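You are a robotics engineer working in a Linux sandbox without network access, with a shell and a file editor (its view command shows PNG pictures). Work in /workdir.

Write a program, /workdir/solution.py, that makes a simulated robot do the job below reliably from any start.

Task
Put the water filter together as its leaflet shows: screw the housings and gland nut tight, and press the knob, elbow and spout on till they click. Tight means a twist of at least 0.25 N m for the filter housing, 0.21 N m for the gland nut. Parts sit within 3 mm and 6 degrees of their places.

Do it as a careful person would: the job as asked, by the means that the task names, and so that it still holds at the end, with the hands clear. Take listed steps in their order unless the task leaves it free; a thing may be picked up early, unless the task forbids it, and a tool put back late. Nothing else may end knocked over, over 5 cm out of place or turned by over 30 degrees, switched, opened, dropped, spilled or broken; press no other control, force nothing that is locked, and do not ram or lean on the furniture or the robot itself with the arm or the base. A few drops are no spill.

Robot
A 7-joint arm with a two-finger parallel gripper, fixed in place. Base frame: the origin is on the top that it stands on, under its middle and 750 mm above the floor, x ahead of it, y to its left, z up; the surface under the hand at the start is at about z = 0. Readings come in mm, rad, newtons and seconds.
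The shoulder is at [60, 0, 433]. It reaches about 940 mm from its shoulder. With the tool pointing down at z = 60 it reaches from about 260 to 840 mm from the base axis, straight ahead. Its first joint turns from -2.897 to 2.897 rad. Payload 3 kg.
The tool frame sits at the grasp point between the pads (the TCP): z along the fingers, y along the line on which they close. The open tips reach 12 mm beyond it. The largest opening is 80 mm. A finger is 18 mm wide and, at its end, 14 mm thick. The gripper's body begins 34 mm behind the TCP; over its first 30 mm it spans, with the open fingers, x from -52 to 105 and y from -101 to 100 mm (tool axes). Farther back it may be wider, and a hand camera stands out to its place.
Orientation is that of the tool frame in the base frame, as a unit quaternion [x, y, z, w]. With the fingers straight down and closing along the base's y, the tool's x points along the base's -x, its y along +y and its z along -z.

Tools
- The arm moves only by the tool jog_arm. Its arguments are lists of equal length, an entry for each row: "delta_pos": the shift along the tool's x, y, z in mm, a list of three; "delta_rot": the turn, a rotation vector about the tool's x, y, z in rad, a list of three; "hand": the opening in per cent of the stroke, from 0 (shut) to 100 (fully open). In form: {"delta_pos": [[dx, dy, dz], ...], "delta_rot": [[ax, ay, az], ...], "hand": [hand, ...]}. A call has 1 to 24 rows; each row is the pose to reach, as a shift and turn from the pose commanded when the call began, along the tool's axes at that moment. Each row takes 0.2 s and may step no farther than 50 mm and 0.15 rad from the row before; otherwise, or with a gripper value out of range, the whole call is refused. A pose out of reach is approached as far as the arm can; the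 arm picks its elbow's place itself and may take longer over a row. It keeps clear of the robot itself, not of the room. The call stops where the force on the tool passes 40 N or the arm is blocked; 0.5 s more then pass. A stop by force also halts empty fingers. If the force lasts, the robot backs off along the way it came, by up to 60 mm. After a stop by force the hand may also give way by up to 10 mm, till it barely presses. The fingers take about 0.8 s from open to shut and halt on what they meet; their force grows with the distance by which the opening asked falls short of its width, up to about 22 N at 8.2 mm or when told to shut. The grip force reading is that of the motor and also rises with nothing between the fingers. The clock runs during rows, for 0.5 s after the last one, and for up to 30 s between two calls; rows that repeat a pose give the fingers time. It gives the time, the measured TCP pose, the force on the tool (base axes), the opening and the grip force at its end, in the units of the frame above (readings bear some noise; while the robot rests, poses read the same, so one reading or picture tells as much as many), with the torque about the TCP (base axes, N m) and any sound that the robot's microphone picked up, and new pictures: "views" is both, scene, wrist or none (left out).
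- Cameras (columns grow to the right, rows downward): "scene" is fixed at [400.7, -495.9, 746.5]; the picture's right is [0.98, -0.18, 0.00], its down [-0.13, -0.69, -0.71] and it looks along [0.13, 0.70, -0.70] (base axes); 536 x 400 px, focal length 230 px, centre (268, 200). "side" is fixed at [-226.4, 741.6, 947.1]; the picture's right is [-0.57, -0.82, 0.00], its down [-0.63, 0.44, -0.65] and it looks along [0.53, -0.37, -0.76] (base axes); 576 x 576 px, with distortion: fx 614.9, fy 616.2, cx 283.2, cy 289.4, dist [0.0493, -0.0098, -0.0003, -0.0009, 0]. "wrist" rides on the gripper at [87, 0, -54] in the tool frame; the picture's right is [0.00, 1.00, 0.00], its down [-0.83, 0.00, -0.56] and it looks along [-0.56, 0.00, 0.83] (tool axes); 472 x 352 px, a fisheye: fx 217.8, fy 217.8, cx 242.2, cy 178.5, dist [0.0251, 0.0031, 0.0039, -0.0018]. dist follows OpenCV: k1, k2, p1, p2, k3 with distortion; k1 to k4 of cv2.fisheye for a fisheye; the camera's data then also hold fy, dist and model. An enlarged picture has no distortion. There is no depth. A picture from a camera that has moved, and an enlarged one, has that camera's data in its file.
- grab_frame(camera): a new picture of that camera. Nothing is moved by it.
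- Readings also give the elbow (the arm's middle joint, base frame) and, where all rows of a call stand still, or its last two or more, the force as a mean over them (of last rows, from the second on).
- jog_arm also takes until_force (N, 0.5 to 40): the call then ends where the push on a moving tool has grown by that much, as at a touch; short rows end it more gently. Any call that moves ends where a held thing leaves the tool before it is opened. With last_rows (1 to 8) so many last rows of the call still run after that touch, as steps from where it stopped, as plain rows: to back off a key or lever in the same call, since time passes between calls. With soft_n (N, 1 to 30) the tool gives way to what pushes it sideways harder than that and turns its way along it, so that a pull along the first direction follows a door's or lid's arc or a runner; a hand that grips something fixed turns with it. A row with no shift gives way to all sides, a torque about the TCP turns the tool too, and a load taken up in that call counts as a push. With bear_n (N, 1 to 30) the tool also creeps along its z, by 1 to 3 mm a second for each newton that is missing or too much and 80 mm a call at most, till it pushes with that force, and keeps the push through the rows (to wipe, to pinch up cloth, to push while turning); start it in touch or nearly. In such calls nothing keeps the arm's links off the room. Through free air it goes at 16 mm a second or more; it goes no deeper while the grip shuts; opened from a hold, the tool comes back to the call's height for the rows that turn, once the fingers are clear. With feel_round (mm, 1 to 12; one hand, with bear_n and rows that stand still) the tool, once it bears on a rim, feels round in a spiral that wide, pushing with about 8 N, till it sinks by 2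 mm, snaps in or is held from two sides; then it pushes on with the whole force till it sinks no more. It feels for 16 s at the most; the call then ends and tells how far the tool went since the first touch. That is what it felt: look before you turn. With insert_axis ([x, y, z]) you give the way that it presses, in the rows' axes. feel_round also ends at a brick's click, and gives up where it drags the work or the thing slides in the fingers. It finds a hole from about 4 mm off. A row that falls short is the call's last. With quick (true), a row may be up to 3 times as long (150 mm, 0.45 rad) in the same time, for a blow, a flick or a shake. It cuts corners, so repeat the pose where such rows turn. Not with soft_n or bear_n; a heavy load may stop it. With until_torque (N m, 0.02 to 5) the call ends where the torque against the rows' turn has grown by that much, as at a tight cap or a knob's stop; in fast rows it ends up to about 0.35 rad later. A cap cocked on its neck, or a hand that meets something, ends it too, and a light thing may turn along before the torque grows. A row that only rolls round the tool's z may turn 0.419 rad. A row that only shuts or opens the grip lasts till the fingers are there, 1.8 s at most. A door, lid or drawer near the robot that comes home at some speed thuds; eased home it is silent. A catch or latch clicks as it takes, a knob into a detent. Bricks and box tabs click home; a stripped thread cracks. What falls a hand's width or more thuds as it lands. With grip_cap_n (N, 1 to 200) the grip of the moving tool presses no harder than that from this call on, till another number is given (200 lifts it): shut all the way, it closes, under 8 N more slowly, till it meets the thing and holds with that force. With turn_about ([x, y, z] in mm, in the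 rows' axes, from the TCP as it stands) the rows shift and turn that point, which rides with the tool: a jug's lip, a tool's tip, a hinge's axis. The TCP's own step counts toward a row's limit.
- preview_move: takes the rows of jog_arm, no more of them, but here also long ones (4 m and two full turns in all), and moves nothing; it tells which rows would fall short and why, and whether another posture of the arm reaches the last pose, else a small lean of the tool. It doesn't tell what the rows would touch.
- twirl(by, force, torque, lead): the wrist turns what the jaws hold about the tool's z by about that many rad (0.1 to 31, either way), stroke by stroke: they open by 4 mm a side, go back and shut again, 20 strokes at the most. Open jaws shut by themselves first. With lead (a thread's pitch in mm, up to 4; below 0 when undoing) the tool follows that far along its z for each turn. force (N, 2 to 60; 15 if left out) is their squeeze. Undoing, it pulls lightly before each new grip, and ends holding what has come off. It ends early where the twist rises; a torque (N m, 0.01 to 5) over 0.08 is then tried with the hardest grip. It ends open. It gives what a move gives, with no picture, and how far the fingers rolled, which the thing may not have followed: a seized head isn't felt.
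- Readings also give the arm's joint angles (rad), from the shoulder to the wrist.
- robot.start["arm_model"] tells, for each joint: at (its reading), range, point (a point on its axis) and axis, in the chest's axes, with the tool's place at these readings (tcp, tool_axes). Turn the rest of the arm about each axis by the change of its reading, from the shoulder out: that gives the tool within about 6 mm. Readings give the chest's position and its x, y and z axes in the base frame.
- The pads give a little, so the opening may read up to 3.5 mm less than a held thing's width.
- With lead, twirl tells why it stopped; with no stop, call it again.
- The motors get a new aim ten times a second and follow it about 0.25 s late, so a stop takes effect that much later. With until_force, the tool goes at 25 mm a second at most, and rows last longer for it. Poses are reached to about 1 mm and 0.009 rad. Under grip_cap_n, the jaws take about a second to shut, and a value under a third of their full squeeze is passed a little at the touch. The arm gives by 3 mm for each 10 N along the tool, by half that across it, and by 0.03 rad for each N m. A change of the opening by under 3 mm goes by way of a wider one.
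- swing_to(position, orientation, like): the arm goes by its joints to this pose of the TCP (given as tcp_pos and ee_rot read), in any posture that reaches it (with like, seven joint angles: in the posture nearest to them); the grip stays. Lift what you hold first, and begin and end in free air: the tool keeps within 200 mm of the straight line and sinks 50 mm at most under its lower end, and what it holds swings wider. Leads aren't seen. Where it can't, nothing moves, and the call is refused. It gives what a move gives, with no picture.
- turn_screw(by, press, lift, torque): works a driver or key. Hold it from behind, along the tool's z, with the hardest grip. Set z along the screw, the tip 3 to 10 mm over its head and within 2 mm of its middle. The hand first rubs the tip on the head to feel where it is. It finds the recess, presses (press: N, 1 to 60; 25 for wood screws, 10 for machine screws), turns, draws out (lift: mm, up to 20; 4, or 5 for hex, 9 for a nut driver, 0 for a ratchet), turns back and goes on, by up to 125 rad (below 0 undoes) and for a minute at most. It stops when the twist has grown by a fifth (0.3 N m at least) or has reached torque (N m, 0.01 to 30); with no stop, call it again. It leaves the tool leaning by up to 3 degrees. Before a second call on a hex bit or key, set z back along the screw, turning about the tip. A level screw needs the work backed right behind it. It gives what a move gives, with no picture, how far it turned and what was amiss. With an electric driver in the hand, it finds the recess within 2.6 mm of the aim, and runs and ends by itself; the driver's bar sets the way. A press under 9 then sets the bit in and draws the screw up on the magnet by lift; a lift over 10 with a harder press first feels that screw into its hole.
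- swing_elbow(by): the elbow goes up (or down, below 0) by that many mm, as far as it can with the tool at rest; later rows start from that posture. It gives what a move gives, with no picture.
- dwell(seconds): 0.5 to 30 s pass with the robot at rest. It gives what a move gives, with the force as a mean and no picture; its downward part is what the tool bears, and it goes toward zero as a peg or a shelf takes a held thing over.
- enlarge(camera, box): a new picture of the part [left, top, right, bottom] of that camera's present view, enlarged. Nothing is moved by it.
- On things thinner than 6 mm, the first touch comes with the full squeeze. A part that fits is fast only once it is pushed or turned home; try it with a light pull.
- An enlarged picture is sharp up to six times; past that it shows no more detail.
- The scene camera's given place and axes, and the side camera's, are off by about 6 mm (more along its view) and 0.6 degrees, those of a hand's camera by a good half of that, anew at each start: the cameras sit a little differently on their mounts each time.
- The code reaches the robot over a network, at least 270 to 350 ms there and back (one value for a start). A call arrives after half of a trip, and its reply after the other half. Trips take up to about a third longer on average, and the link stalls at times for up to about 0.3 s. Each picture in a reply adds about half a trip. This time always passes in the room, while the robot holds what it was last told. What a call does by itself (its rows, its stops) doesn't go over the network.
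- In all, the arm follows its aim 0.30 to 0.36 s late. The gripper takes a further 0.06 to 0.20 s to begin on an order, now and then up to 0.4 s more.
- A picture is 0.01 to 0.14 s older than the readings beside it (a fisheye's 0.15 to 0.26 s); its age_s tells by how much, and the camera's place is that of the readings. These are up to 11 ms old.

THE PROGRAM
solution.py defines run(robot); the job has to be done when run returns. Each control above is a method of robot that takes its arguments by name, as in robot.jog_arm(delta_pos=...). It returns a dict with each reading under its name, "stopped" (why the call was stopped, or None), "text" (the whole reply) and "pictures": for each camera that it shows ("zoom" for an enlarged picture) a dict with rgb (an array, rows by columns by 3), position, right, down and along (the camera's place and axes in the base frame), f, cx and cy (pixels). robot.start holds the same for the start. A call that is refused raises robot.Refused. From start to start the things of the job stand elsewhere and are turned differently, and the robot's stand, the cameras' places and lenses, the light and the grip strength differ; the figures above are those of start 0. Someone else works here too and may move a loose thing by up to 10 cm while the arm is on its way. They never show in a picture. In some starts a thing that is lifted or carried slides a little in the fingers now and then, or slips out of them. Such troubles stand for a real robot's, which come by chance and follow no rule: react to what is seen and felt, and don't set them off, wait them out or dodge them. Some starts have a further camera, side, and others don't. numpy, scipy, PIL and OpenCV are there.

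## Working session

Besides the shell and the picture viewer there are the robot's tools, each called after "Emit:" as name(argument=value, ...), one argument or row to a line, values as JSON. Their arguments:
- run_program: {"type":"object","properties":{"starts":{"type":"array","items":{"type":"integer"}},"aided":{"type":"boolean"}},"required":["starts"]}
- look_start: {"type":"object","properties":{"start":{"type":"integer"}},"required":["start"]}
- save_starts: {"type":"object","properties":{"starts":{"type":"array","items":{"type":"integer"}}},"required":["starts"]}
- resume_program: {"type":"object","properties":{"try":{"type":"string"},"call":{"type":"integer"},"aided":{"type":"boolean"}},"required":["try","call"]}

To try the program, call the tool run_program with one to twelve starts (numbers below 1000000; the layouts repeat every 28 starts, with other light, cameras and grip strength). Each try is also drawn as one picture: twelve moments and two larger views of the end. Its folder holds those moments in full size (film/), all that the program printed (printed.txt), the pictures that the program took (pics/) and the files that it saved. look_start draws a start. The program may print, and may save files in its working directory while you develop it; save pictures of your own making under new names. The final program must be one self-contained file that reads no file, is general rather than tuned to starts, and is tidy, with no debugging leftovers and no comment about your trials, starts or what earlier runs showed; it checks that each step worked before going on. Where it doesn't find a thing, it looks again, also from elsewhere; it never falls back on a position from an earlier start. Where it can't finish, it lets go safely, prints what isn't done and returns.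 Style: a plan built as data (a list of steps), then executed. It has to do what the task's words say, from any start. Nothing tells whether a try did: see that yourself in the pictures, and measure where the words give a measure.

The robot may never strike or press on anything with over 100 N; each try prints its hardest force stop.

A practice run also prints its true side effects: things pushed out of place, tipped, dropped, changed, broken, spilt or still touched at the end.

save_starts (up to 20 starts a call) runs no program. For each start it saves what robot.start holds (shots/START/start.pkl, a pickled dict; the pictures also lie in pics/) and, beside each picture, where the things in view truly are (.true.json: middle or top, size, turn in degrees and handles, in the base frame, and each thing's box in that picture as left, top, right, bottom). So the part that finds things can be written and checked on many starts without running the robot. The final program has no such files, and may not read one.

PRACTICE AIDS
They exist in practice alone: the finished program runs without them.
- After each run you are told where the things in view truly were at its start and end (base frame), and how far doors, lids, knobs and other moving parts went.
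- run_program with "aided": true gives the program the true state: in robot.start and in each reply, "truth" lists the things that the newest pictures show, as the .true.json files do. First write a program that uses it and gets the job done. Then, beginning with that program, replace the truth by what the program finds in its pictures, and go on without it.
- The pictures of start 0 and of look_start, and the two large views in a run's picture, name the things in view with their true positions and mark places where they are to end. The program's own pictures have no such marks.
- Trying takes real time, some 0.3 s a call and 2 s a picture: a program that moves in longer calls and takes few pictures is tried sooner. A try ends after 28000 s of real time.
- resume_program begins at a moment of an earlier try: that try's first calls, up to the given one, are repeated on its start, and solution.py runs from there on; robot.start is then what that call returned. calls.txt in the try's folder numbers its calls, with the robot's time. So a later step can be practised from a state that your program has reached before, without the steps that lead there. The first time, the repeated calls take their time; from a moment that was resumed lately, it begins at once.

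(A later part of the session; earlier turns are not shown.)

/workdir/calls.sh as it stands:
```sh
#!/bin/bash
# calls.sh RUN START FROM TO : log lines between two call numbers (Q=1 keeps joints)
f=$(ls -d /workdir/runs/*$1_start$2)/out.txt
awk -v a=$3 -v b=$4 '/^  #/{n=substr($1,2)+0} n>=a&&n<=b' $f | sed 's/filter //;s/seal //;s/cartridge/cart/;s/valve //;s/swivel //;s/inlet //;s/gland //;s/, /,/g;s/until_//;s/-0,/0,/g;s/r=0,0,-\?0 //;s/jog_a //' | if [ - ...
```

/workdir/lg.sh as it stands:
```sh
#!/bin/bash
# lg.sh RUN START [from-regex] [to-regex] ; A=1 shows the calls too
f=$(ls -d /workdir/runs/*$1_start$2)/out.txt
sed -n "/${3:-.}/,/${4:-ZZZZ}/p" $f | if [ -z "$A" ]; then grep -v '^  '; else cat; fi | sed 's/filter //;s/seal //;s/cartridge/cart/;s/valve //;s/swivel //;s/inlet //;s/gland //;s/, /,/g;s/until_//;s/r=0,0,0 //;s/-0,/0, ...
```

```bash
cd /workdir && cat dev/logproxy.py dev/full.py | head -150; ls runs/041* | head -20
```

```text
# ======== DEV: logging proxy
import pickle, sys, time, traceback
np.set_printoptions(precision=2, suppress=True, linewidth=220)
OUT = None
def log(*a):
    global OUT
    if OUT is None: OUT = open('out.txt', 'w')
    print(*a, file=OUT); OUT.flush()
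KEYS = ('time_s','tcp_pos','ee_rot','wrist_force','moment','finger_gap','grasp_force','joint angles','elbow','chest position','chest axes')
class Proxy:
    def __init__(s, robot):
        s._r = robot; s.start = robot.start; s.Refused = robot.Refused; s.n = 0; s.truth = robot.start.get('truth'); s.last = robot.start
    def __getattr__(s, name):
        fn = getattr(s._r, name)
        def call(**kw):
            short = {k: (np.round(v, 2).tolist() if isinstance(v, (list, float)) else v) for k, v in kw.items() if k not in ('delta_pos', 'delta_rot', 'hand', 'orientation', 'like')}
            if 'hand' in kw: short = dict(n=len(kw['hand']), d=np.round(kw['delta_pos'][-1], 1).tolist(), r=np.round(kw['delta_rot'][-1], 3).tolist(), h=round(kw['hand'][-1] * .8, 1), **short)
            s.n += 1
            if s.n > globals().get('DEV', {}).get('calls', 1300): raise RuntimeError('dev: call budget')
            try: r = fn(**kw)
            except s.Refused as e:
                log(f'  #{s.n} {name} {short} REFUSED {e}'); raise
            if 'truth' in r: s.truth = r['truth']
            if 'tcp_pos' in r:
                s.last = r
                extra = [l[:150] for l in r['text'].split('\n') if l.split(':')[0] not in KEYS + ('mean force',) and 'joints allow a turn' not in l and not l.startswith('stopped')]
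                st = str(r['stopped'] or '').replace('the force on the tool changed by as much as was asked', 'TOUCH').replace("; the commanded pose now lies on the row's line, as far along as the tool got", '').replace('stopped in ', '')
                f = lambda v: ','.join('%g' % x for x in v)
                log(f"  #{s.n} {name[:5]} {' '.join(f'{k}={f(v) if isinstance(v, list) else v}' for k, v in short.items() if k != 'position')} > t{r['time_s']:.0f} p {f(r['tcp_pos'])} F {f(r['wrist_force'])} M {f(r['moment'])} g {r['finger_gap']} q {f(np.round(r['joint angles'], 2))}", st, extra or '')
            elif 'heard' in r.get('text', ''): log('  pic', [l for l in r['text'].split('\n') if 'heard' in l])
            return r
        return call


# ======== DEV: hooks round the real program
def S(T): return 'None' if T is None else f'({T[0,3]:.1f},{T[1,3]:.1f},{T[2,3]:.1f} y{heading(T[:3,0])/DEG:.0f} t{between(T[:3,2],Z)/DEG:.1f})'
DEV = {}
def truth_error(th, pose=None):
    pose = th.pose if pose is None else pose
    T = DEV['r'].truth
    if pose is None or not T: return '?'
    c = apply(pose, (8.5, 0, 20) if th.kind is ELBOW else (32.4, 0, 76) if th.kind is SPOUT else th.kind.middle)
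    ts = [t for t in T if th.name.rstrip(' 123') in t['name']]
    if not ts: return '?'
    t = min(ts, key=lambda t: np.linalg.norm(c - t['centre'])); return f"err {(c - t['centre']).round(1).tolist()} tilt {t['tilt']}"
def hook(cls, name, after=None, before=None):
    old = getattr(cls, name)
    def new(self, *a, **k):
        state = before(self, *a, **k) if before else None
        t0 = time.process_time(); out = old(self, *a, **k)
        if after: after(self, out, state, time.process_time() - t0, *a, **k)
        return out
    setattr(cls, name, new)
def keep(self, v, state, dt, *a):
    f = DEV['f']
    with open('looks.pkl', 'ab') as o:
        pickle.dump(dict(n=DEV['r'].n, png=cv2.imencode('.png', v.rgb)[1], f=v.f, centre=v.centre, tool=v.tool, pose=f.arm.pose, gap=f.arm.gap, joints=f.arm.joints, lens=(v.lens.mount, v.lens.white),
                         things=[(t.name, t.pose, t.score, t.on and t.on.name) for t in f.room.things], held=f.held and f.held.name, grip=f.grip, truth=DEV['r'].truth, step=DEV.get('step'), spots=f.room.spots), o)
hook(Scout, 'shoot', keep)
def lean_of(h): return round(math.degrees(math.acos(np.clip(-h.tool[2, 2], -1, 1))))
hook(Fitter, 'prepare', lambda s, c, _, dt, p, seat: log(f'PREP {p.name} at {S(p.pose)} {truth_error(p)} cost {c.cost:.0f} lean {lean_of(c.hold)} w{c.hold.width} to {c.goal.seat.on or "table"} cpu {dt:.0f}'))
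hook(Scout, 'confirm', lambda s, ok, p0, dt, th, v: log(f'CONF #{DEV["r"].n} {th.name} {ok} s{th.score:.2f} moved {np.linalg.norm(th.middle - p0):.1f} {S(th.pose)} {truth_error(th)}'), lambda s, th, v: th.middle)
hook(Room, 'search', lambda s, ok, _, dt, th, v, *a: log(f'SRCH #{DEV["r"].n} {th.name} {ok} s{th.score:.2f} {S(th.pose)} {truth_error(th)} views {len(v)} cpu {dt:.1f}'))
hook(Room, 'locate', lambda s, o, p0, dt, th, v, **k: log(f'LOCA #{DEV["r"].n} {th.name} {k or ""} s{th.score:.2f} by {(th.pose[:2, 3] - p0[:2, 3]).round(1)} {(heading(th.pose[:3, 0]) - heading(p0[:3, 0])) / DEG:.2f} riders ' + ' '.join(truth_error(p)[4:-7] for p in s.parts if p.on is th and p.kind is RING)), lambda s, th, v, **k: th.pose)
hook(Fitter, 'stroke', lambda s, a, _, dt, b, ax, sp, th, tw: (DEV.update(turned=DEV.get('turned', 0) + a), is_tight(tw, th) and (log(f'TIGHT after {DEV.pop("turned") / math.tau:.2f} turns, twists {np.round(tw[-14:], 2).tolist()}'))))
hook(Fitter, 'close_on', lambda s, ok, _, dt, p, h: log(f'GRIP {p.name} {ok} gap {s.arm.gap} of {h.width} force {DEV["r"].last["grasp_force"]}'))
def after_sight(s, pose, st, dt, *a):
    d = st[0] @ inverse(s.grip); d = inverse(s.grip) @ st[0]; p = s.held
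    foot = apply(inverse(s.grip), (0, 0, 0)) - apply(inverse(st[0]), (0, 0, 0))
    log(f'SIGHT #{DEV["r"].n} {p.name} foot moved {foot.round(1)} turned {(rotvec(d) / DEG).round(1)} {truth_error(p)} (before {truth_error(p, s.arm.pose @ inverse(st[0]))}) base moved {(s.room.base.pose[:2, 3] - st[1][:2, 3]).round(1)} goal {S(pose)}')
hook(Fitter, 'sight', after_sight, lambda s, *a: (s.grip, s.room.base.pose))
hook(Fitter, 'lower', lambda s, ok, n0, dt, pose, seat: log(f'LOWER {s.held.name} {ok} calls {DEV["r"].n - n0} d {(s.held.pose[:3, 3] - pose[:3, 3]).round(1)} {truth_error(s.held)}'), lambda *a: DEV['r'].n)
_strokes = choose_strokes
def choose_strokes(*a):
    s = _strokes(*a); log('STROKES', s and (lean_of(s[0]), round(s[1].cost), s[2])); return s
_carry_out = carry_out
def carry_out(fitter, step, part):
    if DEV.get('only') and not any(k in step.part for k in DEV['only']): return
    DEV['step'] = step.part; log(f'STEP {step.part} #{DEV["r"].n} t{DEV["r"].last["time_s"]:.0f} cpu {time.process_time():.0f}'); return _carry_out(fitter, step, part)
hook(Fitter, '__init__', lambda s, *a: DEV.update(f=s))
def watch_truth(self, out, st, dt, reply):
    T, f = reply.get('truth'), DEV.get('f')
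    if not T or not f: return
    T = [t for t in T if not any(k in t['name'] for k in ('base', 'leaflet', 'board'))]
    old = DEV.setdefault('T', [dict(t) for t in T])
    if len(old) == len(T):
        for o, t in zip(old, T):
            near = np.linalg.norm(np.array(t['centre']) - f.arm.pose[:3, 3]) < 130 and DEV.get('step', '').rstrip(' 123') in t['name']
            if np.linalg.norm(np.array(o['centre']) - t['centre']) > 2.5 or near:
                if not near: log(f'MOVED #{DEV["r"].n} {t["name"]} {o["centre"]} -> {t["centre"]} tilt {t["tilt"]} tcp {f.arm.pose[:3, 3].round()}')
                o.update(t)
hook(Arm, 'read', watch_truth)
_print = print
def print(*a, **k):
    if 'file' in k: return _print(*a, **k)
    log('PRINT', *a); _print(*a)
_run = run
def run(robot):
    DEV['r'] = r = Proxy(robot)
    try: _run(r)
    except Exception: log('CRASH', traceback.format_exc()); _print('CRASH')
    log(f'END t{r.last["time_s"]:.0f} cpu {time.process_time():.0f}')
    b = DEV['f'].room.base.pose
    for t in r.truth or []: log('FINAL', t['name'], apply(inverse(b), t['centre']).round(1), t['tilt'], round(t['yaw'] - heading(b[:3, 0]) / DEG) % 360)
runs/041_start11:
calls.txt
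film
film.png
looks.pkl
out.txt
pics
printed.txt
solution.py

runs/041_start14:
calls.txt
film
film.png
looks.pkl
out.txt
pics
printed.txt
solution.py
```

```bash
cd /workdir && ./lg.sh 041 5 'STEP gland' 'STEP valve knob' | cut -c1-170 | head -40; A=1 W=170 ./lg.sh 041 5 'STROKES' 'PRINT' | sed 's/ q [-0-9.,]*//' | awk 'NR<=14 || (NR>=150 && NR<=175)'
```

```text
STEP nut #426 t1087 cpu 59
SRCH #434 nut True s0.87 (257.4,-452.9,-0.0 y0 t0.0) err [0.4,0.1,-0.0] tilt 0 views 2 cpu 0.6
PREP nut at (257.4,-452.9,-0.0 y0 t0.0) err [0.4,0.1,-0.0] tilt 0 cost 16 lean 30 w30.6 to base cpu 1
CONF #439 nut True s1.00 moved 0.8 (258.2,-452.7,-0.0 y-120 t0.0) err [1.2,0.3,-0.0] tilt 0
CONF #442 nut True s1.00 moved 0.5 (257.8,-453.0,-0.0 y-120 t0.0) err [0.8,-0.0,-0.0] tilt 0
GRIP nut True gap 30.4 of 30.6 force 24.7
LOCA #448 base  s0.19 by [-0.7  0.7] 0.13 riders [-1.5,1.3,0.0] [-0.9,-0.2,0.0] [-0.3,0.3,0.0]
SIGHT #448 nut foot moved [0. 0. 0.] turned [0. 0. 0.] err [0.0,-0.1,-0.5] tilt 0 (before err [0.0,-0.1,-0.5] tilt 0) base moved [-0.7  0.7] goal (183.9,-155.7,43.4 y-94 
LOWER nut True calls 2 d [-0.3  0.4 -0.3] err [-0.4,0.6,0.1] tilt 0
LOCA #453 base  s0.29 by [ 0.4 -0.2] -0.18 riders [-0.9,0.8,0.0] [-0.5,-0.5,0.0] [-0.1,0.2,0.0]
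CONF #453 nut True s1.00 moved 0.3 (184.3,-155.5,43.4 y-135 t0.0) err [0.3,0.5,0.4] tilt 0
STROKES (36,8,0.25)
PRINT nut: the gland nut does not get tight
LOCA #772 base {'widely': True} s0.67 by [1.8 0. ] -0.53 riders [0.4,-0.1,0.0] [-0.8,-0.9,0.0] [0.1,0.3,0.0]
LOCA #779 board {'widely': True} s0.60 by [-0.2 -0. ] -0.01 riders 
STROKES (36,9,0.25)
MOVED #793 spindle [184.0,-156.0,54.0] -> [181.0,-155.0,54.0] tilt 0 tcp [ 181. -156.   52.]
MOVED #797 housing [256.0,-120.0,96.0] -> [253.0,-120.0,96.0] tilt 0 tcp [ 181. -156.   51.]
MOVED #815 orange cart [256.0,-120.0,91.0] -> [253.0,-120.0,91.0] tilt 0 tcp [ 181. -156.   51.]
MOVED #815 housing [314.0,-62.0,96.0] -> [311.0,-62.0,96.0] tilt 0 tcp [ 181. -156.   51.]
MOVED #853 ring [255.0,-120.0,34.0] -> [252.0,-120.0,34.0] tilt 0 tcp [ 180. -157.   52.]
MOVED #853 white cart [372.0,-3.0,91.0] -> [370.0,-5.0,91.0] tilt 0 tcp [ 180. -157.   52.]
PRINT nut: the gland nut does not get tight
LOCA #890 base {'widely': True} s0.67 by [1.4 2.8] -0.28 riders [-0.4,0.3,0.0] [-0.8,-0.2,0.0] [0.7,0.2,0.0]
LOCA #897 board {'widely': True} s0.61 by [-0.2  0.1] 0.00 riders 
STROKES (36,9,0.25)
MOVED #955 black cart [313.0,-62.0,91.0] -> [310.0,-62.0,91.0] tilt 0 tcp [ 180. -156.   52.]
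MOVED #955 ring [314.0,-61.0,34.0] -> [311.0,-62.0,34.0] tilt 0 tcp [ 180. -156.   52.]
MOVED #983 ring [371.0,-3.0,34.0] -> [369.0,-5.0,34.0] tilt 0 tcp [ 180. -157.   50.]
PRINT nut: the gland nut does not get tight
LOCA #1076 base {'widely': True} s0.62 by [0.5 2. ] -0.11 riders [0.3,0.0,-0.0] [-0.2,-0.4,0.0] [0.2,0.2,0.0]
LOCA #1082 board {'widely': True} s0.60 by [ 0.1 -0.1] -0.02 riders 
STROKES (36,10,0.25)
TIGHT after 8.29 turns,twists [0.1,0.21,0.34,0.26,0.07,0.22,-0.04,0.39,0.32,0.15,0.22,0.2,0.34,0.27]
LOCA #1173 base  s0.34 by [0.4 1. ] -0.23 riders [-0.0,0.0,-0.0] [-0.8,-0.2,0.0] [0.4,0.7,0.0]
STEP knob #1173 t2645 cpu 103
STROKES (0,6,0.8)
  #226 jog_a n=1 d=0,0,0 h=63.6 > t422 p 370.5,-4.4,257.3 F 0.2,-0.2,0.1 M 0,0.04,-0.02 g 63.6  
  #227 swing  > t425 p 522.2,-60.6,266.8 F 0.3,-0.8,0.6 M 0.01,0.02,-0.02 g 63.6  
  #228 swing  > t428 p 419.3,-133.2,224 F 0,-0.8,0.3 M -0.01,0.02,-0.03 g 63.6  
  #229 swing  > t429 p 371.7,-3.7,214.9 F -0.7,-0.1,0.5 M -0.02,0,0.03 g 63.6  
  #230 jog_a n=14 d=0,0,65.5 r=0,0,0 h=63.6 force=5 > t433 p 371.2,-3.7,149.4 F 0.1,-0.6,-0.1 M 0.01,0.01,0 g 63.6  
  #231 jog_a n=5 d=0,0,0 r=0,0,0 h=0.0 grip_cap_n=16 > t436 p 371.3,-3.8,149.2 F 0.2,0.7,1 M 0,0.01,0 g 54.2  
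  #232 jog_a n=11 d=0,0,1 r=0,0,0.8 h=0.0 torque=0.35 > t439 p 371.3,-3.7,149 F -2.5,4.6,3.3 M -0.02,-0.01,0.02 g 54.2  
  #233 jog_a n=11 d=-0.3,-0.3,-0.6 r=0,0,-0.8 h=0.0 grip_cap_n=16 > t443 p 371.3,-3.7,148.7 F 0.4,0.7,0.2 M 0.01,-0.04,0.01 g 54.2  
  #234 jog_a n=11 d=0,0,1 r=0,0,0.8 h=0.0 torque=0.35 > t446 p 371.2,-3.7,148.3 F -0.1,0.4,0.3 M -0.01,0,0.03 g 54.2  
  #235 jog_a n=11 d=0,0,-0.6 r=0,0,-0.8 h=0.0 grip_cap_n=16 > t450 p 371.5,-3.6,148.7 F -0.4,-0.4,-0.7 M 0,0.02,-0.02 g 54.5  
  #236 jog_a n=11 d=0,0,0.9 r=0,0,0.8 h=0.0 torque=0.35 > t453 p 371.5,-3.8,148.3 F 2.3,-0.3,2.9 M 0.05,0.07,0.04 g 54.5  
  #237 jog_a n=11 d=0.1,0,-0.6 r=0,0,-0.8 h=0.0 grip_cap_n=16 > t458 p 371.6,-3.6,148.7 F -0.3,0.4,-0.1 M -0.02,-0.03,0.05 g 54.6  
  #238 jog_a n=11 d=0,0,1 r=0,0,0.8 h=0.0 torque=0.35 > t461 p 371.7,-3.8,148.3 F -0.5,-1.5,2.5 M 0.06,-0.01,0.01 g 54.6  
LOWER housing 3 True calls 3 d [-0.3  0.1 -0.6] err [-0.4,0.2,-0.3] tilt 0
  #362 jog_a n=1 d=0,0,0 h=67.6 > t874 p 256.2,-122.8,150.9 F -0.3,-0.1,-0.1 M 0.04,0.01,0.01 g 68.0  
  #363 jog_a n=10 d=92.7,0,-53.9 h=67.6 > t877 p 256.6,-123.1,257.2 F -0.1,-0.3,0.7 M 0.02,0.03,0.03 g 68.0  
LOCA #364 base  s0.51 by [ 0.4 -0.5] 0.08 riders [0.3,-0.1,0.0] [0.5,-1.2,0.0] [1.6,-0.2,0.0]
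CONF #364 housing 3 True s1.00 moved 0.2 (256.4,-120.2,45.3 y-135 t0.0) err [0.4,-0.2,0.3] tilt 0
STROKES (0,7,1.6)
  #365 jog_a n=1 d=0,0,0 h=63.6 > t879 p 256.6,-123.1,257.1 F -0.1,0.2,0.9 M -0.01,0.01,0.01 g 63.7  
  #366 swing  > t882 p 387.7,-185.3,176.6 F -0.2,0.3,0.5 M 0.03,0.02,0 g 63.7  
  #367 swing  > t885 p 275.9,-184.8,219.8 F 0.1,-0.1,0.3 M -0.01,0.01,-0.01 g 63.7  
  #368 swing  > t886 p 256.4,-120.6,214.5 F -0.4,-0.2,0.3 M -0.02,0,-0.04 g 63.7  
  #369 jog_a n=14 d=0,0,65.5 h=63.6 force=5 > t890 p 256.4,-120.5,148.9 F 0.4,-0.8,-0.6 M -0.03,-0.01,0.02 g 63.7  
  #370 jog_a n=5 d=0,0,-0 h=0.0 grip_cap_n=16 > t892 p 255.7,-120.7,148.9 F -3.8,0.9,0.9 M 0.07,-0.05,-0.06 g 54.5  
  #371 jog_a n=22 d=0.1,-0.2,1.4 r=0,0,1.6 h=0.0 torque=0.35 > t898 p 255.5,-120.3,148.1 F -5.1,-1.3,-0.8 M 0.28,-0.05,-0.02 g 54.5 
  #372 jog_a n=18 d=-0.4,0.1,-0.6 r=0,0,-1.6 h=0.0 grip_cap_n=16 > t904 p 255.8,-120.6,148.3 F 1,-0.8,-0.2 M -0.1,0.04,0.03 g 54.5  
  #373 jog_a n=22 d=0,0,1.3 r=0,0,1.6 h=0.0 torque=0.35 > t909 p 256,-120.3,147.1 F 0.2,0.7,-1.7 M 0.33,-0.05,-0.1 g 54.5  
  #374 jog_a n=18 d=0,0,-0.6 r=0,0,-1.6 h=0.0 grip_cap_n=16 > t914 p 256,-120.2,147.6 F -1.4,0,2.6 M 0.05,0.05,-0.03 g 54.1  
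  #375 jog_a n=22 d=0,0,1.4 r=0,0,1.6 h=0.0 torque=0.35 > t920 p 256.1,-120.3,146.1 F -0.4,3.1,9.3 M -0.19,0.06,0.1 g 54.1  
  #376 jog_a n=18 d=0,-0.1,-0.6 r=0,0,-1.6 h=0.0 grip_cap_n=16 > t925 p 255.7,-120.6,146.6 F 1.2,0.9,-0.3 M -0.06,0,0.04 g 53.6  
  #377 jog_a n=22 d=0,0,1.4 r=0,0,1.6 h=0.0 torque=0.35 > t930 p 255.9,-120.2,145.4 F -4.1,2.2,10.5 M 0.07,-0.03,0.04 g 53.6  
  #378 jog_a n=18 d=-0.3,-0.2,-0.6 r=0,0,-1.6 h=0.0 grip_cap_n=16 > t936 p 255.8,-120,146.6 F -0.1,-0.2,0.7 M -0.02,0.01,0.01 g 53.9
  #379 jog_a n=22 d=0,0,1.3 r=0,0,1.6 h=0.0 torque=0.35 > t942 p 255.9,-120.3,145.2 F 4.6,-2,-2.5 M 0.32,0.03,-0.12 g 53.8  
  #380 jog_a n=18 d=0.3,0.2,-0.6 r=0,0,-1.6 h=0.0 grip_cap_n=16 > t948 p 255.7,-120.4,145.2 F 0.5,0.5,2.3 M -0.08,-0.02,0.04 g 54.1 
  #381 jog_a n=22 d=0,0,1.4 r=0,0,1.6 h=0.0 torque=0.35 > t953 p 255.4,-120.3,144.2 F 2.1,1,-0.9 M -0.38,0.01,0.04 g 54.0  
  #382 jog_a n=18 d=0,0,-0.6 r=0,0,-1.6 h=0.0 grip_cap_n=16 > t958 p 255.9,-120,144.5 F -3.5,0,0.2 M 0.09,0.11,0.01 g 54.1  
  #383 jog_a n=22 d=0,-0.1,1.3 r=0,0,1.6 h=0.0 torque=0.35 > t964 p 255.7,-120.3,143.6 F -2.9,0.7,9.7 M -0.21,0.01,0.11 g 53.8  
  #384 jog_a n=18 d=-0.2,-0.1,-0.6 r=0,0,-1.6 h=0.0 grip_cap_n=16 > t970 p 255.7,-120.4,143.4 F -1,-0.1,4.5 M 0.02,-0.04,-0.05 g 54.1
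```

```bash
cd /workdir && grep -h -E "STROKES|TIGHT" runs/041_start{2,8,11,14,22,24,7}/out.txt | awk 'NR%8==7||NR%8==0' | cut -c1-160; cat runs/041_start5/printed.txt | head -20
```

```text
STROKES (36, 6, 1.0)
TIGHT after 3.08 turns, twists [0.04, 0.04, 0.02, 0.04, -0.04, 0.04, 0.18, 0.19, 0.16, 0.22, 0.32, 0.21, 0.46, 0.5]
STROKES (36, 10, 0.45)
TIGHT after 3.13 turns, twists [0.04, 0.03, 0.05, 0.01, 0.05, -0.03, 0.03, 0.27, 0.08, 0.26, 0.35, 0.29, 0.46, 0.36]
STROKES (36, 10, 0.7)
TIGHT after 3.20 turns, twists [0.03, 0.02, 0.07, -0.26, 0.27, 0.09, -0.02, -0.31, 0.37, 0.36, 0.26, 0.24, 0.37, 0.27]
STROKES (36, 10, 0.45)
TIGHT after 3.23 turns, twists [0.13, 0.12, -0.18, 0.33, 0.46, 0.34, 0.27, 0.23, 0.21, 0.23, 0.27, 0.22, 0.17, 0.28]
STROKES (36, 9, 0.25)
TIGHT after 3.05 turns, twists [0.03, 0.02, 0.02, 0.01, 0.02, 0.06, 0.03, 0.07, 0.02, 0.07, 0.25, 0.28, 0.4, 0.46]
STROKES (28, 5, 1.0)
TIGHT after 3.37 turns, twists [0.22, 0.22, 0.19, 0.29, 0.32, 0.23, 0.27, 0.06, 0.23, 0.21, 0.27, 0.27, 0.24, 0.35]
STROKES (36, 6, 1.0)
TIGHT after 3.38 turns, twists [0.25, 0.21, 0.13, 0.08, 0.27, 0.02, 0.14, 0.28, 0.36, 0.15, 0.29, 0.15, 0.26, 0.28]
gland nut: the gland nut does not get tight
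gland nut: the gland nut does not get tight
gland nut: the gland nut does not get tight
CRASH
```

```bash
cd /workdir && W=150 ./calls.sh 041 5 454 480; echo ...; W=150 ./calls.sh 041 5 600 640
```

```text
  #454 n=1 d=0,0,0 h=39.6 > t1140 p 184.6,-155.7,118.9 F -0.9,-0.2,-0.4 M 0.02,0.03,0 g 39.4  
  #455 swing  > t1141 p 167.9,-167,120.9 F -0.3,-0.6,0.7 M -0.03,0.01,0.01 g 39.4  
  #456 swing  > t1142 p 184.1,-155.2,125.7 F 0.5,0.8,0.6 M -0.03,-0.02,0.01 g 39.4  
  #457 n=15 d=-41.5,0,57.1 h=39.6 force=5 > t1146 p 184.1,-155.5,55.3 F -1.1,0.3,-0.7 M -0.03,-0.03,0.02 g 39.4  
  #458 n=5 d=0,0,0 h=0.0 grip_cap_n=32 > t1148 p 183.8,-155.5,55.3 F -1.8,-0.7,1 M 0,0.01,0 g 30.2  
  #459 n=4 d=-0.4,0,0.5 r=-0.147,0,0.202 h=0.0 torque=0.31 > t1150 p 183.9,-155.5,55.2 F -2.8,2.2,3.8 M 0.01,0.03,0 g 30.2  
  #460 n=7 d=0.4,-0.2,-0.4 r=0.147,0,-0.202 h=0.0 grip_cap_n=32 > t1154 p 183.8,-155.8,55.2 F -2.4,-0.3,0.7 M 0,0.09,-0.01 g 29.9  
  #461 n=4 d=-0.4,0,0.5 r=-0.147,0,0.202 h=0.0 torque=0.31 > t1155 p 183.8,-155.8,55.2 F -3.4,1.2,-0.7 M 0.04,0.02,0.02 g 29.9  
  #462 n=7 d=0.4,-0.2,-0.4 r=0.147,0,-0.202 h=0.0 grip_cap_n=32 > t1159 p 183.7,-156.2,55.1 F 3,0.3,0.8 M 0.02,0.01,0.01 g 30.0  
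  #463 n=4 d=-0.4,0.1,0.5 r=-0.147,0,0.202 h=0.0 torque=0.31 > t1160 p 183.6,-156.2,55.1 F 1.1,0.5,-0.6 M 0,0.04,0 g 30.0  
  #464 n=7 d=0.4,0,-0.5 r=0.147,0,-0.202 h=0.0 grip_cap_n=32 > t1163 p 183.5,-155.8,56.3 F -1.9,-0.6,-0.5 M 0.01,0.03,-0.01 g 29.9  
  #465 n=4 d=-0.4,0,0.6 r=-0.147,0,0.202 h=0.0 torque=0.31 > t1165 p 183.6,-155.7,56.2 F -3.4,-0.5,7.2 M -0.01,0.01,0.05 g 29.9  
  #466 n=7 d=0.3,-0.2,-0.6 r=0.147,0,-0.202 h=0.0 grip_cap_n=32 > t1168 p 183.7,-156.2,55 F -1.2,-0.2,-1.1 M -0.02,0.03,0.01 g 30.1  
  #467 n=4 d=-0.4,0,0.6 r=-0.147,0,0.202 h=0.0 torque=0.31 > t1170 p 183.6,-156.1,54.9 F -1.1,-1.5,4.1 M 0.02,0.02,0.06 g 30.1  
  #468 n=7 d=0.4,0,-0.5 r=0.147,0,-0.202 h=0.0 grip_cap_n=32 > t1173 p 183.5,-155.6,55 F 0.7,-0.2,0.1 M -0.04,-0.01,0.02 g 29.6  
  #469 n=4 d=-0.4,0,0.5 r=-0.147,0,0.202 h=0.0 torque=0.31 > t1175 p 183.5,-155.6,54.9 F 1.6,-0.8,0 M -0.05,-0.21,0 g 29.6  
  #470 n=7 d=0.4,0,-0.5 r=0.147,0,-0.202 h=0.0 grip_cap_n=32 > t1178 p 183.5,-156,55 F -0.4,-0.1,1.2 M -0.02,-0.01,0.02 g 30.1  
  #471 n=4 d=-0.4,0,0.6 r=-0.147,0,0.202 h=0.0 torque=0.31 > t1180 p 183.5,-156.1,54.9 F -1.1,1.7,5.5 M -0.05,0,0.05 g 30.1  
  #472 n=7 d=0.3,0,-0.5 r=0.147,0,-0.202 h=0.0 grip_cap_n=32 > t1183 p 183.5,-155.6,54.9 F -2.4,0.3,0.2 M -0.02,0.01,-0.03 g 29.5  
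  #473 n=4 d=-0.4,0,0.5 r=-0.147,0,0.202 h=0.0 torque=0.31 > t1185 p 183.5,-155.6,54.8 F -0.9,0.5,4.6 M -0.01,0.02,0.04 g 29.5  
  #474 n=7 d=0.4,0,-0.5 r=0.147,0,-0.202 h=0.0 grip_cap_n=32 > t1188 p 183.4,-155.1,54.9 F 1.3,1,0.6 M 0.02,0.05,0 g 30.5  
  #475 n=4 d=-0.4,0,0.6 r=-0.147,0,0.202 h=0.0 torque=0.31 > t1190 p 183.6,-155.1,54.8 F -1.1,2.4,5.6 M 0.02,0.02,0.04 g 30.5  
  #476 n=7 d=0.4,-0.1,-0.5 r=0.147,0,-0.202 h=0.0 grip_cap_n=32 > t1194 p 183.7,-154.9,54.7 F -2.1,-0.7,0.5 M 0.01,0.01,0.03 g 29.4  
  #477 n=4 d=-0.4,0,0.5 r=-0.147,0,0.202 h=0.0 torque=0.31 > t1195 p 183.9,-154.9,54.6 F -0.6,1,-0.1 M -0.01,0.02,-0.01 g 29.4  
  #478 n=7 d=0.4,0,-0.4 r=0.147,0,-0.202 h=0.0 grip_cap_n=32 > t1198 p 183.7,-155.4,54.6 F 0.4,0.4,-0.2 M -0.03,0.02,0.04 g 30.2  
  #479 n=4 d=-0.4,0,0.5 r=-0.147,0,0.202 h=0.0 torque=0.31 > t1200 p 183.8,-155.4,54.6 F -1.3,2.5,5 M -0.01,0,0.05 g 30.2  
  #480 n=7 d=0.4,-0.1,-0.5 r=0.147,0,-0.202 h=0.0 grip_cap_n=32 > t1203 p 183.6,-155.1,54.6 F -0.2,0.4,-0.3 M -0.02,0.03,-0.04 g 29.5  
...
  #600 n=7 d=0.4,-0.1,-0.4 r=0.147,0,-0.202 h=0.0 grip_cap_n=32 > t1500 p 182.4,-153.9,50.8 F -2.6,-1.2,1.5 M 0.02,0.01,-0.04 g 30.2  
  #601 n=4 d=-0.4,-0.1,0.5 r=-0.147,0,0.202 h=0.0 torque=0.31 > t1502 p 182.7,-153.9,50.7 F 0.3,-0.5,0.9 M -0.02,0.02,0.04 g 30.2  
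  #602 n=7 d=0.3,0,-0.5 r=0.147,0,-0.202 h=0.0 grip_cap_n=32 > t1505 p 182.3,-153.5,51.7 F -2.2,-1.1,-0.3 M 0.03,0.04,0 g 29.6  
  #603 n=4 d=-0.4,0,0.5 r=-0.147,0,0.202 h=0.0 torque=0.31 > t1506 p 182.7,-153.6,51.6 F -0.7,1,4.1 M 0.06,0.05,0.02 g 29.6  
  #604 n=7 d=0.4,0,-0.5 r=0.147,0,-0.202 h=0.0 grip_cap_n=32 > t1510 p 182.5,-154.3,50.8 F -0.7,0.1,0.1 M 0.01,-0.02,0.01 g 30.4  
  #605 n=4 d=-0.4,0,0.5 r=-0.147,0,0.202 h=0.0 torque=0.31 > t1512 p 182.7,-154.3,50.8 F -2.4,-1.8,0.1 M -0.01,0.06,0.01 g 30.4  
  #606 n=7 d=0.2,-0.1,-0.5 r=0.147,0,-0.202 h=0.0 grip_cap_n=32 > t1515 p 182.5,-153.9,50.7 F -0.3,-0.4,0.7 M -0.05,-0.01,-0.02 g 29.5  
  #607 n=4 d=-0.3,0,0.5 r=-0.147,0,0.202 h=0.0 torque=0.31 > t1516 p 182.7,-153.9,50.6 F 2.1,0,1 M -0.12,0,0.02 g 29.5  
  #608 n=7 d=0.3,0,-0.5 r=0.147,0,-0.202 h=0.0 grip_cap_n=32 > t1520 p 182.3,-153.7,50.7 F -2.5,-0.5,0.1 M -0.04,0.06,0.01 g 30.2  
  #609 n=4 d=-0.4,0,0.6 r=-0.147,0,0.202 h=0.0 torque=0.31 > t1521 p 182.6,-153.8,50.7 F -2.6,1.5,2.3 M -0.1,-0.01,0.17 g 30.2  
  #610 n=7 d=0.4,-0.2,-0.5 r=0.147,0,-0.202 h=0.0 grip_cap_n=32 > t1524 p 182.2,-153.9,51.4 F -1.8,-0.8,-0.6 M 0.01,0.03,0.04 g 29.4  
  #611 n=2 d=-0.4,0,0.5 r=-0.029,0,0.04 h=0.0 > t1526 p 182.3,-153.9,51.4 F 0,0.6,5.7 M -0.11,0.01,0.21 g 29.4  
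  #612 n=2 d=0,0,0 r=-0.03,0,0.041 h=0.0 > t1527 p 182.3,-153.9,51.4 F -1.8,0.8,3 M 0.02,-0.01,0.14 g 29.4  
  #613 n=2 d=0,0,0 r=-0.029,0,0.04 h=0.0 > t1528 p 182.4,-153.9,51.4 F 0,0,4.6 M -0.01,0.01,0.32 g 29.4  
  #614 n=2 d=0,0,0 r=-0.03,0,0.041 h=0.0 > t1530 p 182.5,-154,51.3 F -1.2,1.2,4.2 M -0.03,-0.02,0.28 g 29.4  
  #615 n=2 d=0,0,0 r=-0.029,0,0.04 h=0.0 > t1531 p 182.5,-154,51.3 F 0.4,1,4.6 M -0.01,0.09,0.46 g 29.7  
  #616 n=7 d=0.4,0,-0.5 r=0.147,0,-0.202 h=0.0 grip_cap_n=32 > t1534 p 182.2,-154,51.2 F 1.2,0.4,1.6 M 0.08,0.12,-0.02 g 30.4  
  #617 n=2 d=-0.4,0,0.5 r=-0.029,0,0.04 h=0.0 > t1535 p 182.2,-153.5,51.1 F 2.3,3.4,3.9 M 0.08,-0.22,0.13 g 30.4  
  #618 n=2 d=0,0,0 r=-0.03,0,0.041 h=0.0 > t1537 p 182.3,-153.5,50.9 F 4.2,3,4.1 M -0.01,-0.09,0.16 g 30.1  
  #619 n=2 d=0,0,0 r=-0.029,0,0.04 h=0.0 > t1538 p 182.6,-152.9,50.9 F 0.1,3.5,4.8 M -0.04,-0.1,0.03 g 29.7  
  #620 n=2 d=0,0,0 r=-0.03,0,0.041 h=0.0 > t1539 p 182.7,-153.3,50.9 F 0.1,3,3.9 M 0.06,0.05,0.28 g 29.5  
  #621 n=2 d=0,0,0 r=-0.029,0,0.04 h=0.0 > t1541 p 182.8,-153.2,50.9 F 1.9,0.6,0.3 M 0,0.04,0.42 g 29.5  
  #622 n=7 d=0.4,0,-0.5 r=0.147,0,-0.202 h=0.0 grip_cap_n=32 > t1544 p 182.1,-154.1,50.6 F -0.8,-0.1,-1 M -0.05,-0.02,0.07 g 30.2  
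  #623 n=2 d=-0.4,0,0.5 r=-0.029,0,0.04 h=0.0 > t1545 p 182.1,-154.6,50.6 F 2.4,-1.4,0.4 M -0.03,-0.01,0.11 g 30.3  
  #624 n=2 d=0,0,0 r=-0.03,0,0.041 h=0.0 > t1546 p 182.2,-153.8,50.7 F 0.8,-0.5,1.2 M 0,0.12,0.14 g 30.1  
  #625 n=2 d=0,0,0 r=-0.088,0,0.121 h=0.0 torque=0.31 > t1548 p 183,-152.4,50.7 F 1.6,1,0.4 M -0.01,-0.2,-0.08 g 29.7 row 2: the torque grew by the am
  #626 n=6 d=-1,-0.6,-1.1 r=0.138,-0.003,-0.187 h=0.0 grip_cap_n=32 > t1550 p 182.3,-153.8,50.8 F 1.2,0.7,0.3 M 0.01,-0.02,-0.07 g 30.3  
  #627 n=4 d=-0.3,0,0.6 r=-0.147,0,0.202 h=0.0 torque=0.31 > t1553 p 182.7,-152.1,50.5 F 0.8,0.5,1.7 M -0.05,-0.11,-0.1 g 29.7 row 4: the torque grew 
  #628 n=6 d=-1,-0.3,-1.4 r=0.14,-0.006,-0.185 h=0.0 grip_cap_n=32 > t1556 p 182.4,-154.3,50.4 F -0.9,0.2,-0.4 M -0.04,-0.08,0.05 g 30.4  
  #629 n=4 d=-0.4,0,0.5 r=-0.147,0,0.203 h=0.0 torque=0.31 > t1558 p 182.4,-153.4,50.3 F 0.9,0.3,0.9 M -0.06,-0.1,-0.05 g 29.5 row 4: the torque grew 
  #630 n=2 d=-0.2,-0.2,-0.2 r=-0.013,0,0.017 h=0.0 > t1559 p 182.4,-153.4,50.3 F 1.2,0.4,0.1 M -0.04,-0.06,0.35 g 29.5  
  #631 n=7 d=0.4,0,-0.6 r=0.147,0,-0.202 h=0.0 grip_cap_n=32 > t1562 p 182.2,-153.7,51.3 F -3,-0.6,-0.1 M 0.06,-0.01,0.02 g 30.2  
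  #632 n=2 d=-0.4,-0.1,0.5 r=-0.029,0,0.04 h=0.0 > t1564 p 182.3,-153.4,51.2 F 0.9,1.6,4 M 0,0.01,0.25 g 30.1  
  #633 n=2 d=0,0,0 r=-0.029,0,0.041 h=0.0 > t1565 p 182.2,-152.7,51.3 F 1.2,3.7,4.4 M 0.01,-0.07,0.19 g 30.1  
  #634 n=2 d=0,0,0 r=-0.03,0,0.04 h=0.0 > t1566 p 182.5,-153.4,51 F 0.7,1.3,4.1 M -0.02,-0.06,0.14 g 29.5  
  #635 n=2 d=0,0,0.1 r=-0.029,0,0.041 h=0.0 > t1568 p 182.6,-152.9,50.9 F 0.4,2,4.5 M 0.02,0,0.19 g 29.3  
  #636 n=2 d=-0.1,0,-0 r=-0.03,0,0.04 h=0.0 > t1569 p 182.6,-153.4,50.9 F 1.9,1.7,4.4 M -0.04,0.01,0.28 g 29.6  
  #637 n=7 d=0.5,0,-0.5 r=0.147,0,-0.202 h=0.0 grip_cap_n=32 > t1572 p 182.2,-154.5,50.1 F 2.2,-1.5,-0.1 M 0.01,0.11,0.08 g 30.3  
  #638 n=2 d=-0.4,0.1,0.4 r=-0.029,0,0.04 h=0.0 > t1574 p 182.2,-154.2,50.1 F 2.2,0.3,-0.5 M 0.03,-0.04,0.12 g 30.3  
  #639 n=2 d=0,0,0 r=-0.029,0,0.041 h=0.0 > t1575 p 182.2,-153.5,50.2 F 2,0.8,1 M -0.02,-0.01,0.02 g 30.1  
  #640 n=2 d=-0.1,0,0.1 r=-0.089,0,0.121 h=0.0 torque=0.31 > t1576 p 182.6,-152.9,50 F 4.2,2.1,0.2 M 0.03,-0.06,0.3 g 29.8  
```

```bash
cd /workdir; grep -h -o "M [-0-9.]*,[-0-9.]*,[-0-9.]*" <(W=400 ./calls.sh 041 5 608 760 | grep -v grip_cap) | awk -F, '{printf "%s ", $3} END {print ""}'
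```

```text
0.17 0.21 0.14 0.32 0.28 0.46 0.13 0.16 0.03 0.28 0.42 0.11 0.14 -0.08 -0.1 -0.05 0.35 0.25 0.19 0.14 0.19 0.28 0.12 0.02 0.3 0.22 0.25 -0.01 0.15 0.3 0.25 0.18 0.11 0.2 0.19 0.14 0.23 0.04 0.14 0.15 0.24 0.17 0.29 0.25 0.01 0.26 0.31 0.18 0.23 0.03 0.18 0.23 0.24 0.21 0.02 0.12 0.2 0.28 0.27 0.23 -0.01 0.19 0.21 0.19 0.08 0.11 0.2 0.23 0.28 0.02 -0.07 0.15 0.09 0.07 0.1 0.02 0.17 0.26 0.19 0.2 0.07 0.07 0.12 0.12 0.03 0.1 0.11 0.03 0.19 0.27 0.17 0.17 0.21 0.06 0.25 0.23 0.19 0.23 0.13 0.23 0.14 0.18 0.17 -0.02 0.27 0.17 0.15 0.04 0.06 0.17 0.26 0.16 0.18 0.09 0.01 
```

```bash
cd /workdir && cat src/30_parts.py | sed -n 1,176p | cut -c1-170
```

```text
# ---------------------------------------------------------------- the kit and the room

@dataclass
class Mark:
    """A round spot of colour that a thing shows, the points at which it may be centred, and what is around it."""
    colour: str
    radius: float
    points: list
    around: str = "wood"


@dataclass
class Hold:
    """A way to hold a part: the tool's pose in the part's frame, the width held, and how awkward it is."""
    tool: np.ndarray
    width: float
    cost: float


@dataclass(eq=False)
class Kind:
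    """A kind of thing, with its foot at the origin and z up, as it sits when it is on."""
    solids: list          # the room that it takes up
    shape: list           # its edges and colours
    marks: list
    rests: np.ndarray     # how it can rest on a level surface
    holds: list = ()
    symmetric: bool = True

    def __post_init__(self):
        self.outline = Outline(self.shape)
        self.balls = np.concatenate([fill(solid) for solid in self.solids])
        centres, radii = self.balls[:, :3], self.balls[:, 3:]
        self.middle = ((centres - radii).min(0) + (centres + radii).max(0)) / 2
        self.size = (np.linalg.norm(centres - self.middle, axis=-1) + radii[:, 0]).max()
        self.spins = headings(36 if self.symmetric else 1)
        self.holds = sorted((hold for hold in self.holds if self.clears_palm(hold)), key=lambda hold: hold.cost)

    def loaded(self, riders):
        """The same with other things on it, given as (kind, pose)."""
        return replace(self, shape=self.shape + [solid.moved(pose) for kind, pose in riders for solid in kind.shape])

    def grounded(self, poses):
        """The poses, raised or lowered so that the thing just touches the table."""
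        lowest = (apply(poses, self.balls[:, :3])[..., 2] - self.balls[:, 3]).min(-1)
        return shift(np.multiply.outer(-lowest, Z)) @ poses

    def clears_palm(self, hold):
        return clearance(apply(hold.tool[None], HAND_BALLS[:, :3]), HAND_BALLS[:, 3], self.solids)[0] > 1


def holds(width, height, leans, cost=0.0, out=0.0, yaws=(0,), frame=np.eye(4)):
    """Holds that close square to the z axis of a frame of the part, and lean to either side of it (degrees).
    The TCP is `out` from the axis on the side of the lean, so that the tips clear the table under a lying part."""
    return [Hold(frame @ shift(0, 0, height) @ turn(Z, yaw * DEG) @ shift(side * out, 0, 0) @ turn(Y, side * lean * DEG) @ DOWN,
                 width, cost + lean / 10)
            for lean in leans for side in ((1, -1) if lean else (1,)) for yaw in yaws]


def fill(solid):
    """Spheres (x, y, z, radius) that roughly fill a solid."""
    radius, _, half = solid.half
    r = min(radius, half, 9.0)
    count = 1 if radius - r < 0.5 else 12
    ring = [((radius - r) * math.cos(a), (radius - r) * math.sin(a)) for a in np.arange(count) * math.tau / count]
    centres = [(x, y, z) for x, y in ring for z in np.linspace(r - half, half - r, int((half - r) / r + 1.9))]
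    return np.column_stack([apply(solid.pose, centres), np.full(len(centres), r)])


def on_axis(*heights):
    return np.outer(heights, Z)


def headings(count):
    return turn(Z, np.arange(count) * math.tau / count)


def lying(height, sides=(1,)):
    """Poses on the side, with the axis at that height, in all headings."""
    return np.concatenate([headings(20) @ shift(0, 0, height) @ turn(X, side * math.pi / 2) for side in sides])


def standing_or_lying(radius):
    return np.concatenate([headings(1), lying(radius)])


def cartridge(colour):
    return Kind([post(0, 85, 17.7)],
                [post(81, 85, 17.7, "grey"), post(4, 81, 16.8, colour), post(0, 4, 17.7), disc(85, 5.3)],
                [Mark("grey", 17, on_axis(85, 70)), Mark(colour, 16, on_axis(25, 43))], standing_or_lying(17.7),
                holds(33.6, 68, (0, 15, 30)) + holds(33.6, 68, (45, 60), 4) + holds(33.6, 43, (90,), 4))


def spout():
    arc = [(32.4 * (1 - math.cos(a)), 0, 115.85 + 32.4 * math.sin(a)) for a in np.linspace(0, math.pi, 13)]
    line = [(0, 0, 0), *arc, (64.8, 0, 87)]
    coarse = [line[0], *arc[::3], line[-1]]
    return Kind([rod(a, b, 5.5) for a, b in zip(coarse, coarse[1:])],
                [rod(a, b, 5, "chrome" if min(a[2], b[2]) > 120 else None, a is line[0]) for a, b in zip(line, line[1:])],
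                [Mark("chrome", 6, arc[::3])], lying(5, (-1, 1)),
                holds(10, 125, (0, 15, 30), yaws=(0, 180), frame=shift(1.5, 0, 0)) + holds(10, 75, (50, 65), 6, 10.3, (90, 270)), symmetric=False)


def elbow():
    solids = [post(16.5, 40, 8, "grey"), post(0, 16.5, 5, "grey"), rod((0, 0, 30.5), (22.6, 0, 30.5), 7.5, "grey"),
              rod((22.6, 0, 30.5), (25, 0, 30.5), 5.9, "blue")]
    over_all, level = shift(8.5, 0, 0), turn(Y, math.pi / 2)
    upright = holds(16, 33, (0, 15, 25, 35), yaws=(0, 180), frame=shift(2, 0, 0))
    slanting = holds(33, 32.3, (35, 45, 55), 4, 7.3, (90, 270), over_all)
    flat = [hold for width, height, frame in ((33, 30.5, over_all), (40, 0, shift(0, 0, 20) @ level))
            for leans, out, cost in (((90,), 5.2, 0), ((90,), 8.2, 4), ((65, 115), 7.2, 3))
            for hold in holds(width, height, leans, cost, out, (90, 270), frame)]
    return Kind(solids, solids, [Mark("grey", 10, [(3, 0, 28)])], lying(8, (-1, 1)), upright + slanting + flat, symmetric=False)


RING = Kind([post(0, 4, 27.5)], [post(0, 4, 27.5, "red"), disc(4, 22.5)], [Mark("red", 27, on_axis(4))], headings(1),
            holds(55, 10.7, (0,)) + holds(55, 11.3, (15,), 1) + holds(55, 12.5, (30,), 1) + holds(55, 12.6, (0,), 5))
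HOUSING = Kind([post(0, 116, 27.6), post(116, 120, 24)],
               [post(105, 115.6, 27.3, "blue"), disc(120, 23.5, "blue"), post(19, 105, 26.4), post(0, 19, 27.6, "blue")],
               [Mark("blue", 27, on_axis(120, 105, 90, 75, 60, 45, 30, 15))], standing_or_lying(27.6),
               holds(54.6, 104, (0, 15)) + holds(54.6, 106, (30,), 1, 3) + holds(54.6, 106, (45, 60), 4, 3) + holds(52.8, 60, (90,), 4))
SPINDLE = Kind([post(0, 18, 7), post(18, 44, 3.5)], [post(0, 18, 7, "brass"), post(18, 44, 3.5, "brass")],
               [Mark("brass", 7, on_axis(10, 18))], standing_or_lying(7),
               holds(7, 37, (0, 16, 30)) + holds(7, 38, (45, 60), 4, 8.5) + holds(14, 12, (90,), 4, 6.5))
NUT = Kind([post(0, 14, 15.5)], [disc(14, 15.3, "chrome"), post(0, 14, 15.3), disc(14, 4)],
           [Mark("chrome", 15, on_axis(13))], standing_or_lying(15.5),
           holds(30.6, 15, (0, 12, 20, 30)) + holds(30.6, 15, (42,), 2) + holds(30.6, 15, (50, 60), 4) + holds(30.6, 10, (50,), 6) + holds(30.6, 7, (90,), 4, 1.5))
KNOB = Kind([post(0, 19, 14)], [post(0, 15.5, 14, "blue"), disc(19, 11.2, "blue")],
            [Mark("blue", 14, on_axis(12))], standing_or_lying(14),
            holds(28, 15.5, (0, 16, 30)) + holds(28, 12, (45, 60), 4, 1.5) + holds(28, 9, (90,), 4, 3))
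ELBOW, SPOUT = elbow(), spout()

BASE_TOP = 32.0
BOSSES = [(-100.0, 0.0), (-18.0, 0.0), (64.0, 0.0)]
INLET, VALVE, OUTLET = (-162.0, 0.0), (140.0, -26.0), (140.0, 30.0)
BASE_SOLIDS = ([post(48.5, 64, 5.3, "blue", at) for at in BOSSES]
               + [post(32, 48, 9.75, "blue", INLET), box((-185, 185), (-55, 55), (0, BASE_TOP), "grey", 4),
                  post(32, 50.5, 10.7, "grey", VALVE), post(32, 50.5, 9.6, "grey", OUTLET)]
               + [post(32, 48.5, 22, "grey", at) for at in BOSSES])
BASE_SHAPE = ([post(48.5, 62, 5.3, "blue", at) for at in BOSSES] + BASE_SOLIDS[3:7] + [post(32, 47, 22, "grey", at) for at in BOSSES]
              + [disc(48, 5.3, at=INLET)])
BASE = Kind(BASE_SOLIDS, BASE_SHAPE, [Mark("blue", 5.3, [(*at, 56) for at in BOSSES[:2]], "grey")], headings(72), symmetric=False)

RING_STANDS, ELBOW_HOLDER, SPOUT_HOLDER = [(-80, -82), (0, -82), (80, -82)], (-60, 83), (75, 83)
BOARD_SOLIDS = [box((-115, 115), (-117.5, 117.5), (0, 10), "brown", 1), post(10, 26, 11, "brown", ELBOW_HOLDER),
                post(10, 18, 13.9, "brown", (-74, 3.5)), post(10, 44, 13, "brown", SPOUT_HOLDER)]
BOARD = Kind(BOARD_SOLIDS + [post(10, 18, 27, at=at) for at in RING_STANDS],
             BOARD_SOLIDS + [disc(26, 5.3, at=ELBOW_HOLDER)],
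             [Mark("red", 27, [(*at, 22) for at in RING_STANDS[:2]])], headings(72), symmetric=False)
BOARD_SPOTS = [(x, y, 10) for x in (-15, 25, 65) for y in (-15, 15)]
HOLDERS = {RING: [shift(*at, 18) for at in RING_STANDS], SPOUT: [shift(*SPOUT_HOLDER, 10) @ turn(Z, math.pi)]}
FULL_BOARD = BOARD.loaded([(RING, pose) for pose in HOLDERS[RING]])

LEAFLET_FACE = shift(0, -96, 0) @ turn(X, -30 * DEG)
LEAFLET = Kind([box((-212, 212), (-2, 60), (0, 307)).moved(LEAFLET_FACE), box((-212, 212), (-96, 98), (0, 4))],
               [box((-210, 210), (0, 3), (0, 305), "grey").moved(LEAFLET_FACE)], [], headings(1), symmetric=False)
TABLE = box((-2000, 2000), (-2000, 2000), (-100, 0))
WALL = box((-2000, 2000), (420, 600), (0, 2000))


@dataclass(eq=False)
class Thing:
    name: str
    kind: Kind
    pose: np.ndarray = None
    score: float = 0.0    # how well the last pictures bore the pose out
    on: "Thing" = None    # what it has been put on, and moves with

    @property
    def middle(self):
        return apply(self.pose, self.kind.middle)

    def solids(self):
        return [] if self.pose is None else [solid.moved(self.pose) for solid in self.kind.solids]
```

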